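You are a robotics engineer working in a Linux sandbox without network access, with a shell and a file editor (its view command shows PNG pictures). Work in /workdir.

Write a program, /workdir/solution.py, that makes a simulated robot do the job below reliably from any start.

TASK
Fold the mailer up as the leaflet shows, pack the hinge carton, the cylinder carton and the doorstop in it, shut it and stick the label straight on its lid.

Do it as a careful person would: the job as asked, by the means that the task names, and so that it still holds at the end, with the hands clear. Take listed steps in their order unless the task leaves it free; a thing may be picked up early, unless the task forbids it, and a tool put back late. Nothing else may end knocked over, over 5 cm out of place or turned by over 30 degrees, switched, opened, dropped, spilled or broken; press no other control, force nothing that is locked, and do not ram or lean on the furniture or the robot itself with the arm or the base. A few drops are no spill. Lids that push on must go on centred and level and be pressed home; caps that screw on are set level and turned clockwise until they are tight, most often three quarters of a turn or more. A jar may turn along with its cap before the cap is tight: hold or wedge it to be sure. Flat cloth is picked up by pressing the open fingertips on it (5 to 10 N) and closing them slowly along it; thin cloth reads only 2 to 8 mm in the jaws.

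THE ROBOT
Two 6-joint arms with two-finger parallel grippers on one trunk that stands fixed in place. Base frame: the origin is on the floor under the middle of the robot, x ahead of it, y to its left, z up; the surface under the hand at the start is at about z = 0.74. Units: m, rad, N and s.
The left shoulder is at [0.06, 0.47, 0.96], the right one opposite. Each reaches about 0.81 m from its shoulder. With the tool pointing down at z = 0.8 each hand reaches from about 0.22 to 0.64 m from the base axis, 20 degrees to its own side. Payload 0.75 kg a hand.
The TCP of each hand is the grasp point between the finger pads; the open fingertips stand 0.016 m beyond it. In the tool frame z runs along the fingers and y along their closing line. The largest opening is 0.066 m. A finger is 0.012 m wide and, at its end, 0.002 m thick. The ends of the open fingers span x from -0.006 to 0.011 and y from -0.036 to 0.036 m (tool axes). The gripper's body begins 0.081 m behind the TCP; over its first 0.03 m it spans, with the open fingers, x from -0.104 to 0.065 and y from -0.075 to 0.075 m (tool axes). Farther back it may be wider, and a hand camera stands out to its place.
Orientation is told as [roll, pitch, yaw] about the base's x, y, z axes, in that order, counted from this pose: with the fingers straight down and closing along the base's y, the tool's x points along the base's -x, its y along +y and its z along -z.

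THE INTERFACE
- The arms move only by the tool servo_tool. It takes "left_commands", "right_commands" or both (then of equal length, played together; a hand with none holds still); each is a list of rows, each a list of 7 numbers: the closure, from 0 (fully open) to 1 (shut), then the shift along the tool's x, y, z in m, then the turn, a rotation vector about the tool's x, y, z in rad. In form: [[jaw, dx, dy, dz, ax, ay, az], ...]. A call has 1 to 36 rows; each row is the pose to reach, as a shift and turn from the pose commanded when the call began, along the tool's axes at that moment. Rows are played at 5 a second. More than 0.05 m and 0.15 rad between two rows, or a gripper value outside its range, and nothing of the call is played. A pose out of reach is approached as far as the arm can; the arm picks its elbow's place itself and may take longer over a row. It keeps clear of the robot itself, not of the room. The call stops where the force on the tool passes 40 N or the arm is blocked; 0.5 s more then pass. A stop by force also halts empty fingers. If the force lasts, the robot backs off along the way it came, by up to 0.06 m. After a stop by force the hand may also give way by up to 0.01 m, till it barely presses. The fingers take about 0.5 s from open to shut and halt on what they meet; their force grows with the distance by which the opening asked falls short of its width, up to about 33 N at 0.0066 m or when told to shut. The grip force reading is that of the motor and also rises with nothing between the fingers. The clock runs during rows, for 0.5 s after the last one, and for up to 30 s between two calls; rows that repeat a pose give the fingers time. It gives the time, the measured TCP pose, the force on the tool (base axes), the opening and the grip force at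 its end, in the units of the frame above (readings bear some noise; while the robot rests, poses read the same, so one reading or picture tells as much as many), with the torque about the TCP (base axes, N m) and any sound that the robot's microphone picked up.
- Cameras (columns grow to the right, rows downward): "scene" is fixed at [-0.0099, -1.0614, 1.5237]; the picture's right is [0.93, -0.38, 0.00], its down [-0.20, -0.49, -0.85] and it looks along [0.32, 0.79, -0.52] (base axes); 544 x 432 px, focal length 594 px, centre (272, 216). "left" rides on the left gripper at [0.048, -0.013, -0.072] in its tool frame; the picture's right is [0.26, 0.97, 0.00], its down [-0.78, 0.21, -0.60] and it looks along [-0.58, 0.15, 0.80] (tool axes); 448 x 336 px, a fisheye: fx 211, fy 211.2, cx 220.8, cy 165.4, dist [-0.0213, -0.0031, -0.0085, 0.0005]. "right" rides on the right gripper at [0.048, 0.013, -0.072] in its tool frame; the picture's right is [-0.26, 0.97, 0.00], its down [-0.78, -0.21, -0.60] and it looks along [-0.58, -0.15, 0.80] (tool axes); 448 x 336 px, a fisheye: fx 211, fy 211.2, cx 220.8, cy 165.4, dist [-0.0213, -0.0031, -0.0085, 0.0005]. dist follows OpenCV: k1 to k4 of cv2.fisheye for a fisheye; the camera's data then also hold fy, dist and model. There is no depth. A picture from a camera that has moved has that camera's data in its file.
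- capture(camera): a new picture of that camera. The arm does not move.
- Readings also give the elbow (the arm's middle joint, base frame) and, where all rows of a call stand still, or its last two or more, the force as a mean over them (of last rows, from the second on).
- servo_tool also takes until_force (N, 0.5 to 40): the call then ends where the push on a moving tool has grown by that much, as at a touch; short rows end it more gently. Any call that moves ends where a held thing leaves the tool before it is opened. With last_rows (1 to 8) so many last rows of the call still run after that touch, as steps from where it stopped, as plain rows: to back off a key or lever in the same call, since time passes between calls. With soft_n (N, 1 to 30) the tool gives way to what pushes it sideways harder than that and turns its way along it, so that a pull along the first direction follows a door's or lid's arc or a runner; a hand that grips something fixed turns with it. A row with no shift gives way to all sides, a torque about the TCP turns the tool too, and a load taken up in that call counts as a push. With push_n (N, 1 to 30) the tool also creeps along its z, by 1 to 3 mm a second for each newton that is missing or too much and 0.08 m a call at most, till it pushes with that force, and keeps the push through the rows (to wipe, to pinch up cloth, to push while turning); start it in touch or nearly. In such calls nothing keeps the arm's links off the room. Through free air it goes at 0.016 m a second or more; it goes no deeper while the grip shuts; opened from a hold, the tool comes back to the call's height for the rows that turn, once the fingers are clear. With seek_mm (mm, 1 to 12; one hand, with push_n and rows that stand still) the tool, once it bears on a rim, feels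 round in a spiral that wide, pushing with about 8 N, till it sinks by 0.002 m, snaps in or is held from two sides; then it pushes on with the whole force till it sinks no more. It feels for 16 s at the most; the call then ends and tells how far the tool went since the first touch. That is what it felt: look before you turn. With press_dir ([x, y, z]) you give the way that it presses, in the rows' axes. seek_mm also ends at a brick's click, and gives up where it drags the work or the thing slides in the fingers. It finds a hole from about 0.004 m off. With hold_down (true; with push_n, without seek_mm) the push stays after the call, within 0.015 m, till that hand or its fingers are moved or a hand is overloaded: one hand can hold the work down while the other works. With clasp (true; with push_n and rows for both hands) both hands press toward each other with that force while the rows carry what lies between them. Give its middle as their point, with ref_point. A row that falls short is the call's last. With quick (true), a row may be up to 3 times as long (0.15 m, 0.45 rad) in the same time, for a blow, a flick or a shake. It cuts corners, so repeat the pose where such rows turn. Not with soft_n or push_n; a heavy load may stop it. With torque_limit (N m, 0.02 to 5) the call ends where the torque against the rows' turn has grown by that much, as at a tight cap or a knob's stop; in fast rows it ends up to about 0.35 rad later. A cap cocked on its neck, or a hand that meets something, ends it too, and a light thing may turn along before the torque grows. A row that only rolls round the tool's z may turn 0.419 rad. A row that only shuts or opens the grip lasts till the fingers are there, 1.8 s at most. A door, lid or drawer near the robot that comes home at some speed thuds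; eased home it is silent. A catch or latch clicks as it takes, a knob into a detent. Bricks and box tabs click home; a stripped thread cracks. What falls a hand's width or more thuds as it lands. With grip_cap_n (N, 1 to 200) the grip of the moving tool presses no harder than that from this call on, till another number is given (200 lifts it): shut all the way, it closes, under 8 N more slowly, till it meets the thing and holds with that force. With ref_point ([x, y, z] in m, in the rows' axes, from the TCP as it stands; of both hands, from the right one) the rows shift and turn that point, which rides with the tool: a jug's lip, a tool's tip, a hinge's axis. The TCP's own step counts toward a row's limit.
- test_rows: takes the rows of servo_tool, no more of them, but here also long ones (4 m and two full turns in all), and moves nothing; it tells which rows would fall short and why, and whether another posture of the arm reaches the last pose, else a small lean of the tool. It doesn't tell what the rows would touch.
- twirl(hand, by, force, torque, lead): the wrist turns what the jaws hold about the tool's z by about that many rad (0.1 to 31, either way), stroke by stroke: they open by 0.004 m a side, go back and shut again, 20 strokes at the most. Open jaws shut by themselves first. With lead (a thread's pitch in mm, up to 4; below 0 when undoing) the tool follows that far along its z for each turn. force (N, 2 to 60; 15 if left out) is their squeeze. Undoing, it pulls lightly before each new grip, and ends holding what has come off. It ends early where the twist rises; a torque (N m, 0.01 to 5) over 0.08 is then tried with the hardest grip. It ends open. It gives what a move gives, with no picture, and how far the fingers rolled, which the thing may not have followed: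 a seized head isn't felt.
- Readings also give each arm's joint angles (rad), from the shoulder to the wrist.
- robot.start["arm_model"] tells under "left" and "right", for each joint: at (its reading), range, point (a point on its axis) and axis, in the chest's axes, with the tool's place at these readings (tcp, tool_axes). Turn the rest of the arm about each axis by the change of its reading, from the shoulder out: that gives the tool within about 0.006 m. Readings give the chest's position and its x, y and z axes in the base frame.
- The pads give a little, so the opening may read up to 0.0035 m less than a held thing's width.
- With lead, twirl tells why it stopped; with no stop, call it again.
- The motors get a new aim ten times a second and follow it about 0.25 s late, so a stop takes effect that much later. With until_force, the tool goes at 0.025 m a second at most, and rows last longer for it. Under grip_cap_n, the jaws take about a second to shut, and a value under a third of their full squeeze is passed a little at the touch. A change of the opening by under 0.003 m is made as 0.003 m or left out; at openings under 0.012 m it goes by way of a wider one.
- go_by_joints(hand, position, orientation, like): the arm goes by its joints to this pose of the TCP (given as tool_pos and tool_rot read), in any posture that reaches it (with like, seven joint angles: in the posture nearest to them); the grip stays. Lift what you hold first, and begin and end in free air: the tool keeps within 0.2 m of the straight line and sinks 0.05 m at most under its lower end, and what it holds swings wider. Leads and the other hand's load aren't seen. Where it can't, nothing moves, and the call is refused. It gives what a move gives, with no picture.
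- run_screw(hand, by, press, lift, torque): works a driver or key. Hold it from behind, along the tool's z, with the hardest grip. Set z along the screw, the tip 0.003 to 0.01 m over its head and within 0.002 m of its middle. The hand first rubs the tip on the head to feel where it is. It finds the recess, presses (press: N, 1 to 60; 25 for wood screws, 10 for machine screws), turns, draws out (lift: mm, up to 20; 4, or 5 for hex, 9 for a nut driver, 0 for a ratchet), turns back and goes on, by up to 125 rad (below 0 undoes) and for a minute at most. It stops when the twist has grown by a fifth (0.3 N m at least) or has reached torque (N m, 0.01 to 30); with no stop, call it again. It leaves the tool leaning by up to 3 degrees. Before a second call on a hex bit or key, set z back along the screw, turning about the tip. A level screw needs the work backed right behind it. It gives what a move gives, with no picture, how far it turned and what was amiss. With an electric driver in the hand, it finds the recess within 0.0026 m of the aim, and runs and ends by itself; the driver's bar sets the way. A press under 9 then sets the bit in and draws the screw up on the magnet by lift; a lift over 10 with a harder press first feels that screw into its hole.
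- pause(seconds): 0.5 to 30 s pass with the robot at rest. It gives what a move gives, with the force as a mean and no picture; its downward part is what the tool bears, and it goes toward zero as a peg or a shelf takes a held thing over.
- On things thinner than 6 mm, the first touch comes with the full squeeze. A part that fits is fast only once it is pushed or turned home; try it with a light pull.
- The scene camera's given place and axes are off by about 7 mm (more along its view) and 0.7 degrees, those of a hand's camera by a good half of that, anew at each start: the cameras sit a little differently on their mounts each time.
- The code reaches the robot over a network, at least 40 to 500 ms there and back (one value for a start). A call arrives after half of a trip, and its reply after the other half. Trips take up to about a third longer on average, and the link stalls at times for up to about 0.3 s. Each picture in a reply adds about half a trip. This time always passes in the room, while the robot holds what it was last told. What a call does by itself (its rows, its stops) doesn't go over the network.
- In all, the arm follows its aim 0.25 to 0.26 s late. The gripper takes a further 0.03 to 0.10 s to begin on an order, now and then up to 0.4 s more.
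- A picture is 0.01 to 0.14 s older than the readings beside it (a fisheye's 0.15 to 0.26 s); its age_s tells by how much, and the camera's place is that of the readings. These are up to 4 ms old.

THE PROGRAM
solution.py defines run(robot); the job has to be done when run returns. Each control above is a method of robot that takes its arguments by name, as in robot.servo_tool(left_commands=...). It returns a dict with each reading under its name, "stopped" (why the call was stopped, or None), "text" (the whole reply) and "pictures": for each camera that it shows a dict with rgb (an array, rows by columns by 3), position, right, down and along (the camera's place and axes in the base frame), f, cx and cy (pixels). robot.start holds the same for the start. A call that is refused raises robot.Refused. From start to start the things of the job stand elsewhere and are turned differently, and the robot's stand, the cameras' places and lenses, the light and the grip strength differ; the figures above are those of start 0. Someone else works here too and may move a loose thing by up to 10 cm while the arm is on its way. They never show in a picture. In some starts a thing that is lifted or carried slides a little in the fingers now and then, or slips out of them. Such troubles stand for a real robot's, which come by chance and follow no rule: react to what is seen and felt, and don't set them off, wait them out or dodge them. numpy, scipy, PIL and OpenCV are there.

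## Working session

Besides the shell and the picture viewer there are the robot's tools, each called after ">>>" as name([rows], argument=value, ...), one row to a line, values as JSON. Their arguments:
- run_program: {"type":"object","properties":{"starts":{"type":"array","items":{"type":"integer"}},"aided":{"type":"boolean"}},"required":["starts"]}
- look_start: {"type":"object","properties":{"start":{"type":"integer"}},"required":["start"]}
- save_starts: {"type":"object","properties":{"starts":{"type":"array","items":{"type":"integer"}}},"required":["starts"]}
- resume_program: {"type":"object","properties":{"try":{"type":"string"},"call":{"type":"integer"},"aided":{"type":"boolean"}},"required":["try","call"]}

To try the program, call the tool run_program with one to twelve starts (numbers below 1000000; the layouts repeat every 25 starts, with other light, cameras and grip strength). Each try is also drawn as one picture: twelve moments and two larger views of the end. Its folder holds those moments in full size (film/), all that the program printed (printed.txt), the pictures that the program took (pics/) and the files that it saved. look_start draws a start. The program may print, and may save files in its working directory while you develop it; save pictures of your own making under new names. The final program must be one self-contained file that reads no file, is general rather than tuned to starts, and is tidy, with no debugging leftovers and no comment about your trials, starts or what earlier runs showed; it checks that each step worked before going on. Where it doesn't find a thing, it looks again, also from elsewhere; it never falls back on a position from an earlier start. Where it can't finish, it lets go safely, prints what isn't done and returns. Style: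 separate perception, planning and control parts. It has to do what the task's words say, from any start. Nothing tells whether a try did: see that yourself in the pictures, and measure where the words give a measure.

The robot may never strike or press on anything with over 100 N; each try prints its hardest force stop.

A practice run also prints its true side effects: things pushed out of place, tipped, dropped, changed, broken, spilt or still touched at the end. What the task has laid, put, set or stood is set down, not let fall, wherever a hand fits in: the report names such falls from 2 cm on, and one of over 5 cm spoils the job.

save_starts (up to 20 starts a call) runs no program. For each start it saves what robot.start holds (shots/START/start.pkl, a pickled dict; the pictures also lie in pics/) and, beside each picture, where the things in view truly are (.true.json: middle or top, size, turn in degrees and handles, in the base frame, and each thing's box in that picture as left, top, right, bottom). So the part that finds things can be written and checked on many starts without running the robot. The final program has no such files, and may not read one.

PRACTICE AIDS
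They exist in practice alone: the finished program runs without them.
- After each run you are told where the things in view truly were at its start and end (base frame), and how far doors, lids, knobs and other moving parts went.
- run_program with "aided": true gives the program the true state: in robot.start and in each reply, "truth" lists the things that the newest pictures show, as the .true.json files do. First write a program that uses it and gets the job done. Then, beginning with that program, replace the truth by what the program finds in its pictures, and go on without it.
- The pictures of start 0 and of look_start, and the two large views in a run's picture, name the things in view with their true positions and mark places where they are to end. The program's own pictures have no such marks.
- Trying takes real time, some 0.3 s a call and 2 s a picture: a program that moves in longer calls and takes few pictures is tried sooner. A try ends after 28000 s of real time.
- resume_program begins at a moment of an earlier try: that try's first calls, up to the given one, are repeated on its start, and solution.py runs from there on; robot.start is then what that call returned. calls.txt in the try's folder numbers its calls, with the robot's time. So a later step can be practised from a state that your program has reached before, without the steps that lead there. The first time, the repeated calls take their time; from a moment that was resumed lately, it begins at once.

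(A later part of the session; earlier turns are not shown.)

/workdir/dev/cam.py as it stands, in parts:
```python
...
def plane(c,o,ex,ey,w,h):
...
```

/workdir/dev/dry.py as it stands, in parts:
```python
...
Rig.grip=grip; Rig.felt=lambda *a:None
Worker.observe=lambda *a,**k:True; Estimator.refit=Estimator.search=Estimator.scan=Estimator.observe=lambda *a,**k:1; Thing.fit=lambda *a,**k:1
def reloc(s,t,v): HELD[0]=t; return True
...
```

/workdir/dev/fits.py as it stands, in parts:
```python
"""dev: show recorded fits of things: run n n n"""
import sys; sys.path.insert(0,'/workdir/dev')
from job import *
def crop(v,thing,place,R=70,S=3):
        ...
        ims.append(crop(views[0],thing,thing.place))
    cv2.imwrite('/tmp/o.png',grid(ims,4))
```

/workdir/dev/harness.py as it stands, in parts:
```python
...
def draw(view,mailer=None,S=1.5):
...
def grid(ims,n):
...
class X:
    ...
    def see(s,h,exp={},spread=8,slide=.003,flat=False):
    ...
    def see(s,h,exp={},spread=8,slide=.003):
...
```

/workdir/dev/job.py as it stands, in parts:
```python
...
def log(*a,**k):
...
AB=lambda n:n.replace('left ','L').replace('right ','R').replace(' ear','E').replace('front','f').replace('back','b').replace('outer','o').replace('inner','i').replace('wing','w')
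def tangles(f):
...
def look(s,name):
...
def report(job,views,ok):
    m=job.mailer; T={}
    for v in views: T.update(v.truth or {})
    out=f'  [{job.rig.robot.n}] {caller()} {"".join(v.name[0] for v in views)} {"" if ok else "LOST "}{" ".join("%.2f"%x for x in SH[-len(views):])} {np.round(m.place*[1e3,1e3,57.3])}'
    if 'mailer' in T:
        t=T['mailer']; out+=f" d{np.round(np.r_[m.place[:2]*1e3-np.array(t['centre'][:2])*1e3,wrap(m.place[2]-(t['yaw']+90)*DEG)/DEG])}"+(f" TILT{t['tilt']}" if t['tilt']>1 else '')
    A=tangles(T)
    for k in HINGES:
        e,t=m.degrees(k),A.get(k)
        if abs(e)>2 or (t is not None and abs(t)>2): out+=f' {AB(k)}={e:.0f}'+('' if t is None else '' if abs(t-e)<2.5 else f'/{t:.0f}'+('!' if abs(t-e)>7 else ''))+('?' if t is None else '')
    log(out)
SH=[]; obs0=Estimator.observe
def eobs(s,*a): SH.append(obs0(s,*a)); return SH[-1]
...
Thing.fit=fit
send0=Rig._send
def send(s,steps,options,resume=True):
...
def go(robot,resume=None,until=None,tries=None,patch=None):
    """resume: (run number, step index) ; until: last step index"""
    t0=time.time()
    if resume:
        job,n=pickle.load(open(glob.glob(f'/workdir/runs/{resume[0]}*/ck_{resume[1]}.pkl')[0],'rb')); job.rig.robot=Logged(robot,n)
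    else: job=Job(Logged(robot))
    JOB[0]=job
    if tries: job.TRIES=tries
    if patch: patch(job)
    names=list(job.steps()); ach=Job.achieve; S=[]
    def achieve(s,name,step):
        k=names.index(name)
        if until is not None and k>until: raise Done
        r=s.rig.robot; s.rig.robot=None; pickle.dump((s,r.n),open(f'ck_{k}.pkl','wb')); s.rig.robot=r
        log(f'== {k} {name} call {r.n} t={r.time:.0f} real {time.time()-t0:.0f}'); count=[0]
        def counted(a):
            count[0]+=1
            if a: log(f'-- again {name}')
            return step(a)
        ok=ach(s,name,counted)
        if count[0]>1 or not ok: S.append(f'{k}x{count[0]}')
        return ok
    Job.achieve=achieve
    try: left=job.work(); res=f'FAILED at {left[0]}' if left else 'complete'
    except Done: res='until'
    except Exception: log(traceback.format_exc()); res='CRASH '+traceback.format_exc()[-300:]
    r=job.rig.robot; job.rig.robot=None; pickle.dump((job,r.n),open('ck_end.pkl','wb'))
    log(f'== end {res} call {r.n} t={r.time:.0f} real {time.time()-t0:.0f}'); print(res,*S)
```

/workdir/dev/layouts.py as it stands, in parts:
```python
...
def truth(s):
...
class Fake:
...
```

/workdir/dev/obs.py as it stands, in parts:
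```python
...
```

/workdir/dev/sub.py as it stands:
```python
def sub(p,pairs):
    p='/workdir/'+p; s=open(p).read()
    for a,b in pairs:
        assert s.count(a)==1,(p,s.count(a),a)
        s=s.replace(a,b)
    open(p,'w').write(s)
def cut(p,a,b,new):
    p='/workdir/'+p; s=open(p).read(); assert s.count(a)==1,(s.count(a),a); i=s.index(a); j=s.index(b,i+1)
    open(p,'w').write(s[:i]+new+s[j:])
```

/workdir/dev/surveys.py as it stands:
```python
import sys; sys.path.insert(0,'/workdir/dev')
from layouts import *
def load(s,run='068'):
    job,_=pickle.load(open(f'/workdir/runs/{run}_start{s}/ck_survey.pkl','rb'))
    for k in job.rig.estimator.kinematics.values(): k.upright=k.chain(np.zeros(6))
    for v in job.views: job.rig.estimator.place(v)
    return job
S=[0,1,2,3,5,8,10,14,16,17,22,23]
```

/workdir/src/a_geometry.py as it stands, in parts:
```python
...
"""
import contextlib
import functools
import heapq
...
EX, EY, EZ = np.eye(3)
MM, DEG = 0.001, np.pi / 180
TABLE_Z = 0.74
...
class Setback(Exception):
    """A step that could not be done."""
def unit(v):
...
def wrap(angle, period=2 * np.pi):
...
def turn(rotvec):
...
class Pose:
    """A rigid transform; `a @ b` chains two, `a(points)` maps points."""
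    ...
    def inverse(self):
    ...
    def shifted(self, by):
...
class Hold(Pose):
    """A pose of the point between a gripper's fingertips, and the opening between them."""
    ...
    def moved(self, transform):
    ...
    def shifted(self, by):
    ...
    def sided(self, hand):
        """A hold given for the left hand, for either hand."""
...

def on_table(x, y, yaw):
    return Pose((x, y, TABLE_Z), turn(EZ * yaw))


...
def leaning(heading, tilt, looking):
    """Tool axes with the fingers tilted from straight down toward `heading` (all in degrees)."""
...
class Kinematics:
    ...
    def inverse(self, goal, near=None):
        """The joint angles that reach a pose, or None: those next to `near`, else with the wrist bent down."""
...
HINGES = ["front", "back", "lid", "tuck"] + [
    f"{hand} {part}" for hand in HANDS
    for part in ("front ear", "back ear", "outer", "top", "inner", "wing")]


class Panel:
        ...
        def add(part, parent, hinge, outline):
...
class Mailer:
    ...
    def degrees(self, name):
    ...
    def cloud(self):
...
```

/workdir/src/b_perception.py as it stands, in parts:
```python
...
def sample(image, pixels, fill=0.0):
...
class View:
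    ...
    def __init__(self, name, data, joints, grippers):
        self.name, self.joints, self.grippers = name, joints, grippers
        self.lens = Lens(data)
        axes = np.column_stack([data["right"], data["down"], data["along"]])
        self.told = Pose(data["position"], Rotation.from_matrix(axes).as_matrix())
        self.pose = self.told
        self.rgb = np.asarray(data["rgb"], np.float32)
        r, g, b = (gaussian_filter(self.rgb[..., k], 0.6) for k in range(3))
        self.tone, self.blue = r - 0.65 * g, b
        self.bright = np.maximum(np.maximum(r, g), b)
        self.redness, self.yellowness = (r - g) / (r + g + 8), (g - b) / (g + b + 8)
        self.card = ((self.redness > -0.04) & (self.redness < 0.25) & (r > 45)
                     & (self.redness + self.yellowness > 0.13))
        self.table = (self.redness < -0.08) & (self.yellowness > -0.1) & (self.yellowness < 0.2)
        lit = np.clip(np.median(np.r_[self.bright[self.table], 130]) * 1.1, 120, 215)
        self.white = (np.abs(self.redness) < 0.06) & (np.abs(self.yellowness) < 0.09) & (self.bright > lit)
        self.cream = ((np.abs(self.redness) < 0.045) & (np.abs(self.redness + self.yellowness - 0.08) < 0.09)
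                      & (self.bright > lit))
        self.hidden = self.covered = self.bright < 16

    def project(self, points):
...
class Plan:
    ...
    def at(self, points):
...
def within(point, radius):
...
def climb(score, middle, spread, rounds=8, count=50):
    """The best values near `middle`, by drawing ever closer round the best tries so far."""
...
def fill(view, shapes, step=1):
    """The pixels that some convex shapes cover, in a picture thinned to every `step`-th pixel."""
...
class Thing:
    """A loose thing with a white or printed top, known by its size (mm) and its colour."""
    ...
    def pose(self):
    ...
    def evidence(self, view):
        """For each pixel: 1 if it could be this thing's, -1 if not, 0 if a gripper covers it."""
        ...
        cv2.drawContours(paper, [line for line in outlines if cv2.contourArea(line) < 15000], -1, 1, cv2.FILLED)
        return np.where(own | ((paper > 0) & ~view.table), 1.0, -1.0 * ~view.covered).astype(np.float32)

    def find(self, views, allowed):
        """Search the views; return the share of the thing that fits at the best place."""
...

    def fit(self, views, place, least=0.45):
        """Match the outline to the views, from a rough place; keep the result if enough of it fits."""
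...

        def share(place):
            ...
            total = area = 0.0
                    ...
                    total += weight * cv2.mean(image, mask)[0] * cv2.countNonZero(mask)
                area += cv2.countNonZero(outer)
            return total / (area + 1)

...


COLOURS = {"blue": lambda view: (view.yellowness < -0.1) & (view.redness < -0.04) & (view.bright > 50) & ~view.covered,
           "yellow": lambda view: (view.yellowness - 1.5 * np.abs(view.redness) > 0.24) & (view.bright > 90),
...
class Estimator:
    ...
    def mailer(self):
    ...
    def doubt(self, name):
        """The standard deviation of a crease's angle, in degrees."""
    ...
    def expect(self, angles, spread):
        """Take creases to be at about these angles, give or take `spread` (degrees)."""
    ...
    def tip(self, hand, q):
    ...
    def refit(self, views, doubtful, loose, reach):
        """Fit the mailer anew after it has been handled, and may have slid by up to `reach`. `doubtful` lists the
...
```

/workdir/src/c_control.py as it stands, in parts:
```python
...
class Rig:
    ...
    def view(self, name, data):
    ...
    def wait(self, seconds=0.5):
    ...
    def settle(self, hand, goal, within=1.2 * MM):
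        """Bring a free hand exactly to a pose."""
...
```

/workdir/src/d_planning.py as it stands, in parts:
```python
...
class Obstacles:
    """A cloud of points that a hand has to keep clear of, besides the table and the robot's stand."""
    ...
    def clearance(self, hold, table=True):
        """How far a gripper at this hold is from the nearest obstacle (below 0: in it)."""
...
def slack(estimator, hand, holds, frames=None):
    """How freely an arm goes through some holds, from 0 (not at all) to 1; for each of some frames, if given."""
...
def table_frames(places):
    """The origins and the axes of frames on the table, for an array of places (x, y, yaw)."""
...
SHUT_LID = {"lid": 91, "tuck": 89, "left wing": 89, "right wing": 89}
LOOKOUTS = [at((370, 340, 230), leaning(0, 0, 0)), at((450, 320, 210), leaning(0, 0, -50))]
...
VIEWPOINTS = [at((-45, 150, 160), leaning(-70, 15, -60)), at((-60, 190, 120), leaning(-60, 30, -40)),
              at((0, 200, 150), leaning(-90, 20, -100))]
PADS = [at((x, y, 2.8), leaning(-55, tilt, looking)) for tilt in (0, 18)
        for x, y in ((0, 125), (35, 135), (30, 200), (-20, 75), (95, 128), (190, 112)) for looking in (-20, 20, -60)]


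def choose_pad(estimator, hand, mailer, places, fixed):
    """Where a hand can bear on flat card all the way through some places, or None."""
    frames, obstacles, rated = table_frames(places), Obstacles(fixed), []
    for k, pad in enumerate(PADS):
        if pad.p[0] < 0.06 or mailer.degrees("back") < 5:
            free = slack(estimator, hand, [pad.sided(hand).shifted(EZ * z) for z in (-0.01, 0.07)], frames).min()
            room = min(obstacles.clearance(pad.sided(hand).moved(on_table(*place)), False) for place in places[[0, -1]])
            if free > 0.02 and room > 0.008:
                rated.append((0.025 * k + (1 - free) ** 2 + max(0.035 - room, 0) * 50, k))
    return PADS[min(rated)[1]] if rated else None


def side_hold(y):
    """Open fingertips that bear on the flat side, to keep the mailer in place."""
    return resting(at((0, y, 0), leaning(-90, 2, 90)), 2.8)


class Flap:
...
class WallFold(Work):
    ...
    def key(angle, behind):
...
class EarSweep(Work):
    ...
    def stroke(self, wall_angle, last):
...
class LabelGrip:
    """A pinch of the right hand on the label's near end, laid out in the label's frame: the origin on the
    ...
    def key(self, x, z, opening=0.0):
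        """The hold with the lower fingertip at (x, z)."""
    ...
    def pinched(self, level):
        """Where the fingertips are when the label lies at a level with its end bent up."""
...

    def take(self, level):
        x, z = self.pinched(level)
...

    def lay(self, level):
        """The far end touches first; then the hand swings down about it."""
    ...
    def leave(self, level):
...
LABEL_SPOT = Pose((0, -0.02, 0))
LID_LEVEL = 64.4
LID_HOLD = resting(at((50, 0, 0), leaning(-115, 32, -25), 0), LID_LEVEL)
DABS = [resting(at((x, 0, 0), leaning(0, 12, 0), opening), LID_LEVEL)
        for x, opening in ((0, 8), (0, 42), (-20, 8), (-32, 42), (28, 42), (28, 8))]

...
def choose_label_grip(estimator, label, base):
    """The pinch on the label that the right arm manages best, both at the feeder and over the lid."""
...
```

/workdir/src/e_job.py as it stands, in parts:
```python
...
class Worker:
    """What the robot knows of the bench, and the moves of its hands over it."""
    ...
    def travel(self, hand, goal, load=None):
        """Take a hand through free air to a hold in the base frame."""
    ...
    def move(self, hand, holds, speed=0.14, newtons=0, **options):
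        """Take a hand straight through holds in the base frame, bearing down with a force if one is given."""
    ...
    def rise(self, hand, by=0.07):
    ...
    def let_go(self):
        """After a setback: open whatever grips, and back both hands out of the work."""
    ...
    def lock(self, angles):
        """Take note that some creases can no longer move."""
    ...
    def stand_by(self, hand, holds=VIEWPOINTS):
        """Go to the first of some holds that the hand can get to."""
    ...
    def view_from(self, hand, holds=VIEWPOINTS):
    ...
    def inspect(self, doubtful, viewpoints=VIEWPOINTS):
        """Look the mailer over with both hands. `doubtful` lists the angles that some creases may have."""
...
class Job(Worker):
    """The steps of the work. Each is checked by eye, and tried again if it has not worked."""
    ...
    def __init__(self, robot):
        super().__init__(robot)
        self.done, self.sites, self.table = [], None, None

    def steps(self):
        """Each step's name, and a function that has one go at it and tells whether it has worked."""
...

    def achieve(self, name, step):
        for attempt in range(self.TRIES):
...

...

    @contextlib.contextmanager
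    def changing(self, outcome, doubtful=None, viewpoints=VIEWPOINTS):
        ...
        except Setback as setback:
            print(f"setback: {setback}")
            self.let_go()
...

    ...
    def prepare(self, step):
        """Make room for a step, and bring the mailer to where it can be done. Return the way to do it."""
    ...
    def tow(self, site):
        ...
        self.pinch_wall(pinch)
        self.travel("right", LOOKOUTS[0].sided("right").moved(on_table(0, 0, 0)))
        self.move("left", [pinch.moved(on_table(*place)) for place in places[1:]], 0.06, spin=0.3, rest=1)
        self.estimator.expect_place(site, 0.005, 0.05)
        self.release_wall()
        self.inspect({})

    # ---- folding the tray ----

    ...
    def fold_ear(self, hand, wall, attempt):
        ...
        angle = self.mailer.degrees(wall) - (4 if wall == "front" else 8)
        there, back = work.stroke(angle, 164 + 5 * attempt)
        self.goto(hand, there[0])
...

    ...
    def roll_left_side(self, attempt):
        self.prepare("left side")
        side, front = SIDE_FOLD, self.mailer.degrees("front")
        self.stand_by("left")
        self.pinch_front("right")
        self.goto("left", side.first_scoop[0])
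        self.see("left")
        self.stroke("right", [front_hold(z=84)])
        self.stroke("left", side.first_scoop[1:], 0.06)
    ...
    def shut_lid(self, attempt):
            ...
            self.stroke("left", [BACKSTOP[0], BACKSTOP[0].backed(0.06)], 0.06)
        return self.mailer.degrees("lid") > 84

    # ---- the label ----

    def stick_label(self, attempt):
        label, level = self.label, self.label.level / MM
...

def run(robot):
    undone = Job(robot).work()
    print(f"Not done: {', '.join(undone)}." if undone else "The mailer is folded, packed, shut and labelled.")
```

```bash
cd /workdir; sed -n '/^== 9/,$p' runs/070_start0/log.txt | sed -E 's/ (f|b|LfE|LbE|Lo|Ltop|Li|RfE|RbE|Ro|Rtop|Ri)=[0-9?/!]*//g' | cut -c1-150 | grep -v 'p[ui][tc]k\?:'
```

```text
== 9 pack the hinge carton call 310 t=618 real 522
  fit hinge carton 0.67 [599. 233.  90.] d[ 2. -0.  0.] z0.749 t0
  fit hinge carton 0.57 [360.  34.  -2.] d[ 1.  1. -0.] z0.752 t0
== 10 pack the cylinder carton call 333 t=662 real 553
  fit cylinder carton 0.62 [524. 382.  28.] d[ 1. -0. -0.] z0.75 t0
  fit cylinder carton 0.57 [360. -49.  -2.] d[1. 1. 0.] z0.753 t0
== 11 pack the doorstop call 357 t=714 real 589
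  [360] pack:518 l 0.68 [359.  -5.  -1.] d[1. 1. 0.] lid=-2
    361 pack:519 l at[ 4. -7. 31.] off[ 2. -1.  1.] o0.0 Fz2
  fit doorstop 0.93 [616. 337.  60.] d[ 2.  1. -0.] z0.75 t0
  fit doorstop 0.94 [363. -12.  -1.] d[ 0. -0. -0.] z0.753 t0
== 12 fold the left wing call 384 t=776 real 631
  [387] pinch_lid:540<fold_wing:554 r 0.88 [358.  -2.  -2.] d[-0.  3. -1.] lid=-2
    389 pinch_lid:542<fold_wing:554 r at[ 64. -62. 174.] off[-1. -0. -2.] o51.0 Fz4
    392 pinch_lid:543<fold_wing:554 r at[ 64. -62. 177.] off[-0. -0.  0.] o2.2 Fz2
  [393] fold_wing:555 l 0.63 [359.  -3.  -2.] d[ 1.  2. -1.] lid=-3
  [405] fold_wing:558 lr 0.70 0.70 [360.  -3.  -2.] d[ 0.  2. -0.] lid=-4 Lw=90/87
== 13 fold the right wing call 405 t=824 real 679
  [408] pinch_lid:540<fold_wing:554 l 0.73 [361.  -4.  -2.] d[ 1.  1. -0.] lid=-4/-1 Lw=90/87
    413 pinch_lid:543<fold_wing:554 l at[ 66.  63. 180.] off[1. 1. 4.] o2.1 Fz-0
  [414] fold_wing:555 r 0.68 [361.  -2.  -2.] d[ 1.  2. -0.] lid=-3 Lw=90
  [426] fold_wing:558 lr 0.68 0.75 [365.   2.  -3.] d[ 0.  2. -0.] lid=-3? Lw=90 Rw=85
== 14 fold the tuck flap call 426 t=868 real 732
  [428] pinch_lid:540<fold_tuck:566 l 0.70 [366.   1.  -3.] d[ 1.  1. -0.] lid=-3/-0 Lw=89 Rw=85
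    430 pinch_lid:542<fold_tuck:566 l at[ 66.  61. 179.] off[ 2. -1.  2.] o51.8 Fz0
    433 pinch_lid:543<fold_tuck:566 l at[ 65.  60. 180.] off[ 1. -2.  3.] o2.2 Fz0
  [435] fold_tuck:568 r 0.83 [367.   4.  -4.] d[1. 3. 0.] Lw=89 Rw=85
    438 fold_tuck:572 r at[ 66. -78. 210.] off[1. 1. 0.] o1.8 Fz2
    441 fold_tuck:576 r at[-49. -76. 147.] off[-25.   2. -27.] o1.8 Fz0
    442 fold_tuck:576 r at[-24. -76. 173.] off[ 0.  2. -1.] o1.8 Fz1
  [450] fold_tuck:569 lr 0.69 0.74 [372.   5.  -3.] d[ 1.  3. -0.] lid=27 tuck=43 Lw=86 Rw=84
== 15 shut the lid call 450 t=913 real 785
    452 shut_lid:583 l at[68. 30. 32.] off[ 3.  2. -1.] o53.8 Fz-5
  [453] shut_lid:584 r 0.75 [371.   6.  -3.] d[ 0.  4. -0.] lid=27 tuck=43 Lw=87 Rw=84
    455 shut_lid:588 r at[-44.  19.  81.] off[3. 3. 5.] o39.8 Fz3
    456 shut_lid:589 r at[-45.  19.  68.] off[2. 3. 6.] o39.8 Fz4
  [464] shut_lid:587 lr 0.85 0.87 [372.   5.  -3.] d[ 1.  2. -0.] lid=90 tuck=88 Lw=89 Rw=89
== 16 stick the label on call 464 t=946 real 818
  fit label 0.78 [ 443. -425.  -14.] d[ 4.  2. -1.] z0.815 t0
  [474] stick_label:612 r 0.85 [372.   6.  -3.] d[ 1.  3. -0.] lid=89 tuck=88 Lw=89 Rw=89
    476 stick_label:616 r at[-23. -22.  73.] off[ 0. -2. -3.] o0.2 Fz2
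    479 stick_label:619 l at[ 51. -21.  65.] off[ 1. -1. 11.] o0.0 Fz12
    481 stick_label:621 l at[ 50. -18. 103.] off[-0.  2. -1.] o0.0 Fz-5
  [484] stick_label:624 l 0.83 [372.   7.  -3.] d[ 1.  4. -0.] lid=86/90 tuck=88 Lw=89 Rw=89
    487 stick_label:630 r at[  1. -19.  65.] off[1. 1. 4.] o9.4 Fz7
    490 stick_label:630 r at[  1. -22.  64.] off[ 1. -2.  3.] o42.1 Fz4
    493 stick_label:630 r at[-21. -22.  63.] off[-1. -2.  2.] o8.6 Fz4
    496 stick_label:630 r at[-32. -21.  62.] off[-0. -1.  1.] o41.8 Fz5
    499 stick_label:630 r at[ 29. -19.  64.] off[1. 1. 4.] o41.9 Fz8
    502 stick_label:630 r at[ 29. -20.  65.] off[1. 0. 4.] o8.5 Fz8
  [509] stick_label:632 lr 0.85 0.91 [371.   5.  -4.] d[ 0.  2. -1.] lid=84/92! tuck=90 Lw=89 Rw=89
== end complete call 509 t=1020 real 888
```

```bash
cd /tmp; cat > /tmp/t.py <<'E'
import sys; sys.path.insert(0,'/workdir/dev')
from fits import *
import surveys, job as J
J.log=lambda *a,**k:None
ims=[]
for s in (14,16,0):
    j=surveys.load(s); t=Worker(surveys.Fake(s)).things[0]; t.find(j.views,lambda x,y:(x>.15)&(x<.8)&(y>-.1)&(y<.7))
    c=on_table(*t.place).p
    vs=[v for v in j.views if sample(1.0 - v.covered, v.project(c[None]))[0] > 0.5]
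    vs=sorted(vs, key=lambda view: np.linalg.norm(view.pose.p - c) / (view.pose.p - c)[2] + 4 * np.linalg.norm(view.pose.p - c))[:3]
    ims+=[crop(v,t,t.place,45,2) for v in vs]
cv2.imwrite('/tmp/o.png',grid(ims,9))
E
python3 /tmp/t.py
```

```text
(no output)
```

View /tmp/o.png

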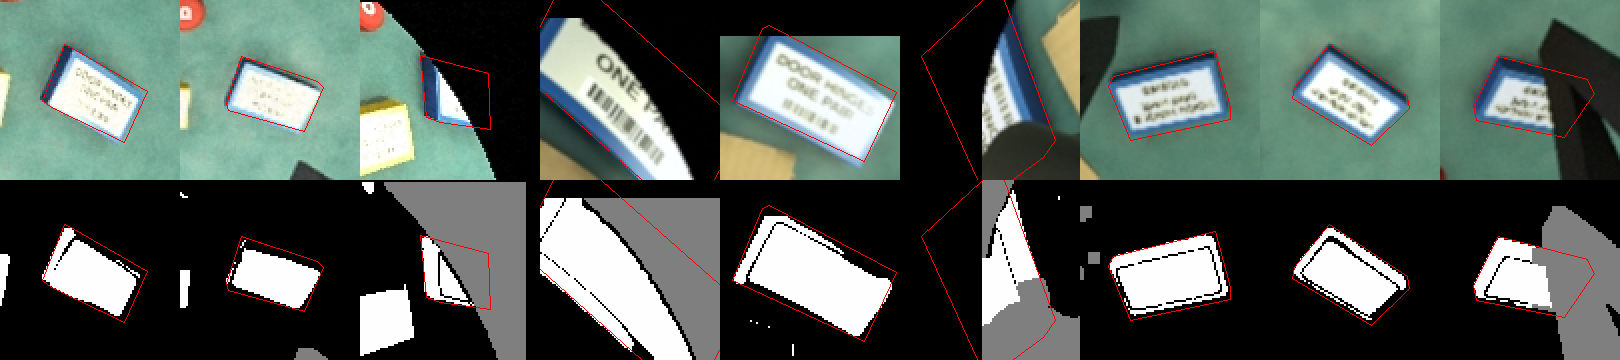

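```bash
cd /workdir; python3 - <<'E'
import sys; sys.path.insert(0,'dev')
from sub import *
sub('src/b_perception.py',[
('''        return np.where(own | ((paper > 0) & ~view.table), 1.0, -1.0 * ~view.covered).astype(np.float32)''',
'''        return np.where(paper > 0, 1.0, -1.0 * ~view.covered).astype(np.float32)'''),
('''                area += cv2.countNonZero(outer)
            return total / (area + 1)''','''                area += (0.85 * cv2.mean(np.abs(image), outer)[0] + 0.15) * cv2.countNonZero(outer)
            return total / (area + 1)'''),
('''COLOURS = {"blue": lambda view: (view.yellowness < -0.1) & (view.redness < -0.04) & (view.bright > 50) & ~view.covered,''',
'''COLOURS = {"blue": lambda view: ((view.yellowness < view.table_yellowness - 0.09) & (view.redness < -0.04)
                                 & (view.bright > 40) & ~view.covered),'''),
('''        lit = np.clip(''','''        self.table_yellowness = np.median(np.r_[self.yellowness[self.table], 0.03])
        lit = np.clip('''),
])
E
cd /tmp && python3 /workdir/dev/things.py; cat > /tmp/t.py <<'E'
import sys; sys.path.insert(0,'/workdir/dev')
from obs import *
for run,ns in (('070_start13',(218,248,278,293,320)),('069_start21',(279,312,345,368)),('069_start7',(250,272,300))):
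  for n in ns:
    views,prior,est,who,ok=load(run,n); T={}
    for v in views: T.update(v.truth or {})
    A=tangles(T); ears=[k for k in HINGES if 'ear' in k and A.get(k.split()[0]+' inner',0)<50]
    est.expect({k:85 for k in ears},3); t0=time.process_time()
    sh=est.refit(views,{k:range(50,106,5) for k in ears},['lid']+([] if len(ears)<4 else ['front','back']),.01)
    print(run,n,f'{sh:.2f}',*[f"{AB(k)}={est.mailer.degrees(k):.0f}~{est.doubt(k):.1f}/{A.get(k,np.nan):.0f}" for k in ears],f'{time.process_time()-t0:.1f}s')
E
python3 /tmp/t.py
```

```text
0 0.92 [ 1. -0. -0.] 0.87 [ 1.  1. -0.] 0.78 [-0. -1. -0.]
1 0.92 [ 3. -5. -2.] 0.90 [ 2. -7. -1.] 0.87 [ 5. -6. -0.]
2 0.94 [ 6. -8. -1.] 0.82 [ 6. -9.  1.] 0.89 [ 8. -4.  0.]
3 0.92 [ 4. -3.  1.] 0.91 [ 3. -3. -0.] 0.85 [ 3. -2. -0.]
5 0.94 [-5.  1.  0.] 0.92 [-5.  1. -1.] 0.88 [-6.  1.  0.]
8 0.91 [-0.  2.  0.] 0.79 [-2.  3. -0.] 0.85 [-2.  3.  0.]
10 0.93 [ 0. -2.  1.] 0.88 [-1. -0. -1.] 0.88 [ 1.  1. -0.]
14 0.83 [ 1. -3.  0.] 0.91 [ 1. -3.  0.] 0.86 [ 2. -1.  0.]
16 0.84 [ 2. -2. -0.] 0.91 [ 4. -3. -1.] 0.88 [ 4. -4. -0.]
17 0.89 [ 3. -1. -1.] 0.89 [ 3. -0. -0.] 0.90 [5. 1. 0.]
22 0.95 [-1. -2.  0.] 0.92 [ 1. -2.  0.] 0.91 [-1. -2.  0.]
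23 0.91 [ 6. -3. -1.] 0.86 [ 7. -4. -2.] 0.90 [ 8. -1.  0.]
_0_0024 hin 0.96; _0_0042 doo 0.96; _0_0314 hin 0.96; _0_0333 hin 0.95; _0_0338 cyl 0.96; _0_0357 cyl 0.92; _0_0368 doo 0.93; _0_0384 doo 0.94; _0_0467 lab 0.79; _13_0024 cyl 0.95; _13_0039 hin 0.95; _21_0024 hin 0.97; _21_0042 cyl 0.98; _21_0055 doo 0.92; _21_0320 hin 0.96; _21_0337 hin 0.94; _21_0341 hin 0.97; _21_0344 hin 0.85; _9_0045 hin 0.96; _9_0048 hin 0.96; _9_0063 hin 0.96; _9_0066 hin 0.96; 070_start13 218 0.82 LfE=85~2.2/81 LbE=84~2.1/82 RfE=86~2.7/82 RbE=84~2.5/83 0.9s
070_start13 248 0.83 LfE=85~2.6/81 LbE=84~2.1/82 RfE=75~2.6/70 RbE=84~2.3/83 0.9s
070_start13 278 0.78 RfE=70~2.6/68 RbE=84~1.8/82 0.7s
070_start13 293 0.76 RfE=70~2.6/68 RbE=84~1.8/82 0.7s
070_start13 320 0.68 RfE=65~2.7/64 RbE=84~2.0/82 0.7s
069_start21 279 0.79 LfE=84~2.4/79 LbE=85~2.0/82 RfE=85~2.6/82 RbE=84~2.1/83 0.9s
069_start21 312 0.82 LfE=84~2.7/79 LbE=85~1.8/82 RfE=84~3.3/77 RbE=84~2.0/83 0.9s
069_start21 345 0.79 RfE=76~2.6/76 RbE=86~1.9/84 0.7s
069_start21 368 0.74 RfE=79~2.7/76 RbE=88~2.1/83 0.7s
069_start7 250 0.80 LfE=81~2.2/79 LbE=85~2.1/82 RfE=86~2.6/84 RbE=87~2.6/84 0.9s
069_start7 272 0.86 LfE=84~2.5/80 LbE=85~2.2/82 RfE=85~2.7/84 RbE=84~2.2/84 0.9s
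069_start7 300 0.73 RfE=82~2.2/82 RbE=87~1.8/84 0.7s
```

```bash
cd /workdir; python3 - <<'E'
import sys; sys.path.insert(0,'/workdir/dev')
from obs import *
for n in (320,347):
    v=load('070_start13',n)[0]; T={}
    for x in v: T.update(x.truth)
    print({AB(k):round(a,1) for k,a in tangles(T).items() if 'right' in k})
E
```

```text
{'RfE': 64.0, 'Rw': 0.4, 'RbE': 81.9, 'Ro': 1.3, 'Ri': -0.3, 'Rtop': 38.8}
{'RfE': 63.6, 'Rw': 0.4, 'RbE': 81.9, 'Ro': 2.8, 'Ri': 0.8, 'Rtop': 38.8}
```

```bash
cd /workdir; python3 - <<'E'
import sys; sys.path.insert(0,'/workdir/dev')
from obs import *
ims=[]
for n in (474,484,509):
    views,prior,est,who,ok=load('070_start0',n)
    for v in views:
        ims.append(draw(v,None,1.4)); print(n,v.truth.get('label'))
cv2.imwrite('/tmp/o.png',grid(ims,2))
E
```

```text
474 {'name': 'label', 'centre': [0.378, -0.021, 0.894], 'size': [0.062, 0.08, 0.0], 'yaw': -94.0, 'tilt': 49, 'foot_top_z': [0.864, 0.924]}
484 {'name': 'label', 'centre': [0.366, -0.018, 0.807], 'size': [0.062, 0.08, 0.0], 'yaw': -96.0, 'tilt': 3, 'foot_top_z': [0.805, 0.808]}
509 {'name': 'label', 'centre': [0.365, -0.018, 0.804], 'size': [0.062, 0.08, 0.0], 'yaw': -96.0, 'tilt': 2, 'foot_top_z': [0.802, 0.806]}
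509 {'name': 'label', 'centre': [0.365, -0.018, 0.804], 'size': [0.062, 0.08, 0.0], 'yaw': -96.0, 'tilt': 2, 'foot_top_z': [0.802, 0.806]}
```

View /tmp/o.png

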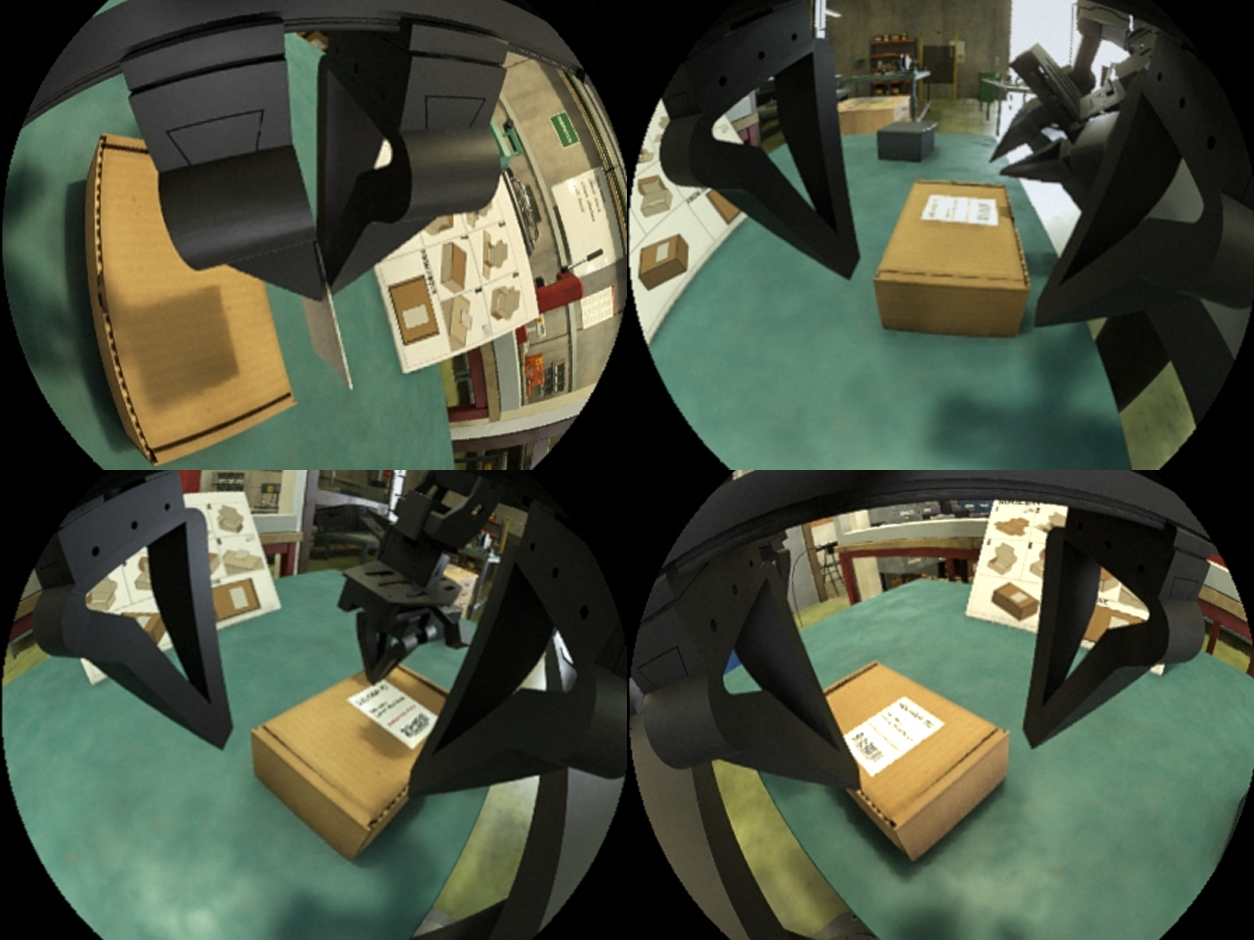

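```bash
cd /workdir; python3 - <<'E'
import sys; sys.path.insert(0,'dev')
from sub import *
sub('src/a_geometry.py',[
('''def on_table(x, y, yaw):
    return Pose((x, y, TABLE_Z), turn(EZ * yaw))
''','''def in_plane(x, y, yaw):
    return Pose((x, y, 0), turn(EZ * yaw))


def on_table(x, y, yaw):
    return in_plane(x, y, yaw).shifted(EZ * TABLE_Z)
'''),
('''    for part in ("front ear", "back ear", "outer", "top", "inner", "wing")]
''','''    for part in ("front ear", "back ear", "outer", "top", "inner", "wing")]
EARS = [name for name in HINGES if name.endswith(" ear")]
'''),
])
cut('src/b_perception.py','    def fit(self, views, place, least=0.45):','COLOURS =','''    def match(self, views, plane, place):
        """The place (x, y, yaw) in a plane where the outline fits the views best, and the share of it that fits."""
        rim = self.points + unit(self.points * (1, 1, 0)) * 8 * MM
        centre = (plane @ in_plane(*place)).p

        def remoteness(view):
            way = view.pose.p - centre
            return np.linalg.norm(way) * (4 + 1 / max(way @ plane.R[:, 2], 0.01))

        views = [view for view in views if sample(1.0 - view.covered, view.project(centre[None]))[0] > 0.5]
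        views = sorted(views, key=remoteness)[:3]
        images = [self.evidence(view) for view in views]

        def share(place):
            pose, total, area = plane @ in_plane(*place), 0.0, 1.0
            for view, image in zip(views, images):
                inner, outer = fill(view, [pose(self.points)]), fill(view, [pose(rim)])
                for mask, weight in ((inner, 2), (outer, -1)):
                    total += weight * cv2.mean(image, mask)[0] * cv2.countNonZero(mask)
                area += (0.85 * cv2.mean(np.abs(image), outer)[0] + 0.15) * cv2.countNonZero(outer)
            return total / area

        place = climb(share, place, np.array([5 * MM, 5 * MM, 0 if self.round else 7 * DEG]), 7, 30)
        return place, share(place)

    def fit(self, views, place):
        """Match the outline from a rough place; keep the result if enough of it fits."""
        place, share = self.match(views, Pose(EZ * (TABLE_Z + self.level)), place)
        if share > 0.5:
            self.place = place
        return share


''')
cut('src/d_planning.py','PADS = [','def side_hold','''PADS = [at((x, y, 2.8), leaning(-55, tilt, looking)) for tilt in (0, 18)
        for x, y in ((0, 125), (0, 165), (35, 135), (30, 200), (-20, 75), (95, 128), (190, 112)) for looking in (-20, 20, -60)]


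def choose_pad(estimator, hand, mailer, places, fixed):
    """Where a hand can bear on flat card all the way through some places, or None."""
    frames, obstacles, rated = table_frames(places), Obstacles(fixed), []
    card = mailer.base.inverse()(mailer.cloud())
    standing = Obstacles([mailer.base(card[card[:, 2] > 0.008])])
    for k, pad in enumerate(PADS):
        pad = pad.sided(hand)
        if pad.p[0] < 0.06 or mailer.degrees("back") < 5:
            free = slack(estimator, hand, [pad.shifted(EZ * z) for z in (-0.01, 0.07)], frames).min()
            room = min(*(obstacles.clearance(pad.moved(on_table(*place)), False) for place in places[[0, -1]]),
                       *(standing.clearance(pad.shifted(EZ * z).moved(mailer.base), False) for z in (0, 0.03, 0.06)))
            if free > 0.02 and room > 0.008:
                rated.append((0.02 * k + (1 - free) ** 2 + max(0.035 - room, 0) * 50, k))
    return PADS[min(rated)[1]] if rated else None


''')
sub('src/d_planning.py',[
('''    def take(self, level):''','''    def in_hand(self):
        """The label's frame, from the fingertips, once it has come off the feeder and straightened."""
        return self.key(0, 0).inverse() @ Pose(R=turn(EY * self.bend)) @ Pose(EX * (self.HALF - self.DEPTH) * MM)

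    def take(self, level):'''),
('''LID_LEVEL = 64.4
''','''LID_LEVEL = 64.4
LABEL_VIEWS = [at((x, y, z), leaning(0, 0, looking)) for x, y, z, looking in (
    (125, 50, 170, -150), (110, 90, 170, -135), (90, 130, 160, -120), (50, 170, 150, -100))]
'''),
])
cut('src/e_job.py','    def achieve(self, name, step):','    @contextlib.contextmanager','''    def undone(self):
        return [name for name in self.steps() if name not in self.done]

    def work(self):
        """Have a go at the first step that is not done, till all are, or one has been tried too often."""
        while self.undone() and self.tries[self.undone()[0]] < self.TRIES:
            self.attempt(self.undone()[0])

    def attempt(self, name):
        try:
            if self.steps()[name](self.tries[name]):
                self.done.add(name)
        except Setback as setback:
            print(f"Setback, trying to {name}: {setback}.")
            self.let_go()
        self.tries[name] += 1

''')
cut('src/e_job.py','    def stick_label(self, attempt):','def run(robot)','''    def take_label(self, grip):
        """Pinch the label's free end and peel it off the feeder."""
        label = self.label
        under, pinch, peel = grip.take(label.level / MM)
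        self.travel("right", under[0].shifted(EZ * 0.06 - EX * 0.02).moved(on_table(*label.place)))
        self.rig.wait()
        if label.fit([self.rig.look("right")], label.place) < 0.5:
            views = [self.view_from("right", [hold.moved(self.mailer.base.inverse() @ on_table(0, 0, 0)).sided("right")])
                     for hold in ()]
            raise Setback("the label is not on the feeder")
        feeder = on_table(*label.place)
        self.move("right", [under[0].shifted(-EX * 0.012).moved(feeder)], 0.08)
        self.move("right", [hold.moved(feeder) for hold in under], 0.04, rest=1)
        self.move("right", [hold.moved(feeder) for hold in pinch], 0.03, rest=3)
        self.move("right", [hold.moved(feeder) for hold in peel], 0.04)

    def label_slip(self, grip):
        """How the label sits in the pinch, as the change of the hand's pose that makes up for it."""
        for k in range(3):
            view = self.view_from("left", LABEL_VIEWS[k:])
            place, share = self.label.match([view], self.rig.tip("right") @ grip.in_hand(), np.zeros(3))
            if share > 0.5:
                return grip.in_hand() @ in_plane(*place).inverse() @ grip.in_hand().inverse()
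        raise Setback("the label is not in the hand")

    def lay_label(self, grip):
        """Lay the label on the lid, far end first; the left hand keeps the mailer in place as the right one leaves."""
        over, down = grip.lay(LID_LEVEL)
        self.travel("right", over.shifted(EZ * 0.03).moved(self.mailer.base @ LABEL_SPOT), self.label)
        self.see("right")
        spot, slip = self.mailer.base @ LABEL_SPOT, self.label_slip(grip)

        def fitted(holds):
            return [Hold(spot @ hold @ slip, hold.opening) for hold in holds]

        self.move("right", fitted([over]), 0.06)
        self.rig.settle("right", fitted([over])[0])
        self.move("right", fitted(down), 0.03, touching=True, rest=1)
        self.travel("left", LID_HOLD.shifted(EZ * 0.035).moved(spot))
        self.move("left", [LID_HOLD.shifted(EZ * 0.01).moved(spot)])
        self.move("left", [LID_HOLD.moved(spot)], 0.03, 10)
        self.move("right", fitted(grip.leave(LID_LEVEL)), 0.03)
        self.rise("left", 0.05)

    def find_label_on_lid(self):
        """The label's place in the mailer's frame, or None if it is not on the lid."""
        views = self.inspect({})
        place, share = self.label.match(views, self.mailer.base.shifted(EZ * LID_LEVEL * MM), np.r_[LABEL_SPOT.p[:2], 0])
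        return place if share > 0.5 else None

    def stick_label(self, attempt):
        if not attempt or self.find_label_on_lid() is None:
            grip = choose_label_grip(self.estimator, self.label, self.mailer.base)
            self.stand_by("left", VIEWPOINTS[2:])
            self.take_label(grip)
            self.lay_label(grip)
        place = self.find_label_on_lid()
        if place is None:
            return False
        self.stand_by("left", VIEWPOINTS[1:])
        spot = self.mailer.base @ in_plane(*place)
        self.travel("right", DABS[0].shifted(EZ * 0.03).moved(spot))
        for dab in DABS:
            dab = dab.moved(spot)
            self.move("right", [dab.shifted(EZ * 0.012)], 0.1)
            self.move("right", [dab], 0.04, 5)
            self.move("right", [dab.shifted(EZ * 0.012)], 0.06)
        place = self.find_label_on_lid()
        return place is not None and abs(place[2]) < 8 * DEG


''')
sub('src/e_job.py',[
('''            views = [self.view_from("right", [hold.moved(self.mailer.base.inverse() @ on_table(0, 0, 0)).sided("right")])
                     for hold in ()]
            raise Setback("the label is not on the feeder")
''','''            self.travel("right", LOOKOUTS[0].sided("right").moved(on_table(0, 0, 0)))
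            self.rig.wait()
            if label.find([self.rig.look("right")], within(label.place, 0.14)) < 0.5:
                raise Setback("the label is not on the feeder")
            label.place[2] = wrap(label.place[2], np.pi)
            self.travel("right", under[0].shifted(EZ * 0.06 - EX * 0.02).moved(on_table(*label.place)))
'''),
('''        self.done, self.sites, self.table = [], None, None''','''        self.done, self.tries, self.sites, self.table = set(), collections.Counter(), None, None'''),
('''    undone = Job(robot).work()
''','''    job = Job(robot)
    job.work()
    undone = job.undone()
'''),
('''            print(f"setback: {setback}")''','''            print(f"Setback: {setback}.")'''),
('''work.stroke(angle, 164 + 5 * attempt)''','''work.stroke(angle, 168 + 3 * attempt)'''),
('''        self.prepare("left side")
        side, front''','''        self.prepare("left side")
        self.inspect({ear: range(45, 106, 5) for ear in EARS})
        sunk = {f"fold the {ear}" for ear in EARS if self.mailer.degrees(ear) < 78 - 2 * attempt}
        if sunk:
            self.done -= sunk
            return False
        side, front'''),
('''        return self.mailer.degrees("lid") > 84
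''','''        if self.mailer.degrees("lid") > 84:
            self.lock(SHUT_LID)
        return "lid" in self.locked
'''),
])
sub('src/a_geometry.py',[('import contextlib\n','import collections\nimport contextlib\n')])
cut('dev/job.py',"    names=list(job.steps()); ach","    except Done",'''    names=list(job.steps()); att=Job.attempt; S=[]
    def attempt(s,name):
        k=names.index(name); a=s.tries[name]
        if until is not None and k>until: raise Done
        r=s.rig.robot; s.rig.robot=None; pickle.dump((s,r.n),open(f'ck_{k}{"abcdef"[a-1] if a else ""}.pkl','wb')); s.rig.robot=r
        log(f'== {k} {name} {"AGAIN " if a else ""}call {r.n} t={r.time:.0f} real {time.time()-t0:.0f}')
        if a: S.append(f'{k}x{a+1}')
        att(s,name)
    Job.attempt=attempt
    try: job.work(); left=job.undone(); res=f'FAILED at {left[0]}' if left else 'complete'
''')
sub('dev/job.py',[
('''send0=Rig._send''','''match0=Thing.match
def match(s,views,plane,place):
    p,r=match0(s,views,plane,place)
    if s.name=='label' and 'fit' not in [f.name for f in traceback.extract_stack()]:
        T={}
        for v in views: T.update(v.truth or {})
        t=T.get('label'); m=T.get('mailer'); log(f"  label {r:.2f} {np.round(p*[1e3,1e3,57.3],1)} true {t and (t['centre'],t['yaw'],t['tilt'])} {m and (m['centre'],m['yaw'])}")
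        pickle.dump((views,s,plane,p),open(f'label_{views[-1].no:04d}.pkl','wb'))
    return p,r
Thing.match=match
send0=Rig._send'''),
("    log(out)\n","    log(out)\n"),
("        if abs(e)>2 or (t is not None and abs(t)>2): out","        if k in job.locked and (t is None or abs(t-e)<4): continue\n        if abs(e)>2 or (t is not None and abs(t)>2): out"),
])
sub('dev/dry.py',[("Thing.fit=lambda *a,**k:1","Thing.fit=lambda *a,**k:1; Thing.match=lambda s,v,pl,p:(p,1)")])
E
python3 dev/dry.py 21 13 23; python3 - <<'E'
import sys; sys.path.insert(0,'/workdir/dev')
from harness import *
g=LabelGrip(45,-25,90); k=g.key(*g.pinched(0)); L=k@g.in_hand(); print(k.p*1e3,L.p*1e3,L.R[:,0]*10,L.R[:,2]*10)
E
```

```text
21 16s sim 731s 304 calls stick label on fixed r:617 6; stick label on fixed r:618 2; stick label on fixed r:619 -1
13 15s sim 699s 300 calls stick label on fixed r:617 8; stick label on fixed r:618 2; stick label on fixed r:619 -1
23 15s sim 719s 307 calls stick label on fixed r:617 6; stick label on fixed r:618 2; stick label on fixed r:619 -1
[-23.    0.   10.2] [-3.9  0.  -8.9] [ 7.1 -0.  -7.1] [7.1 0.  7.1]
```

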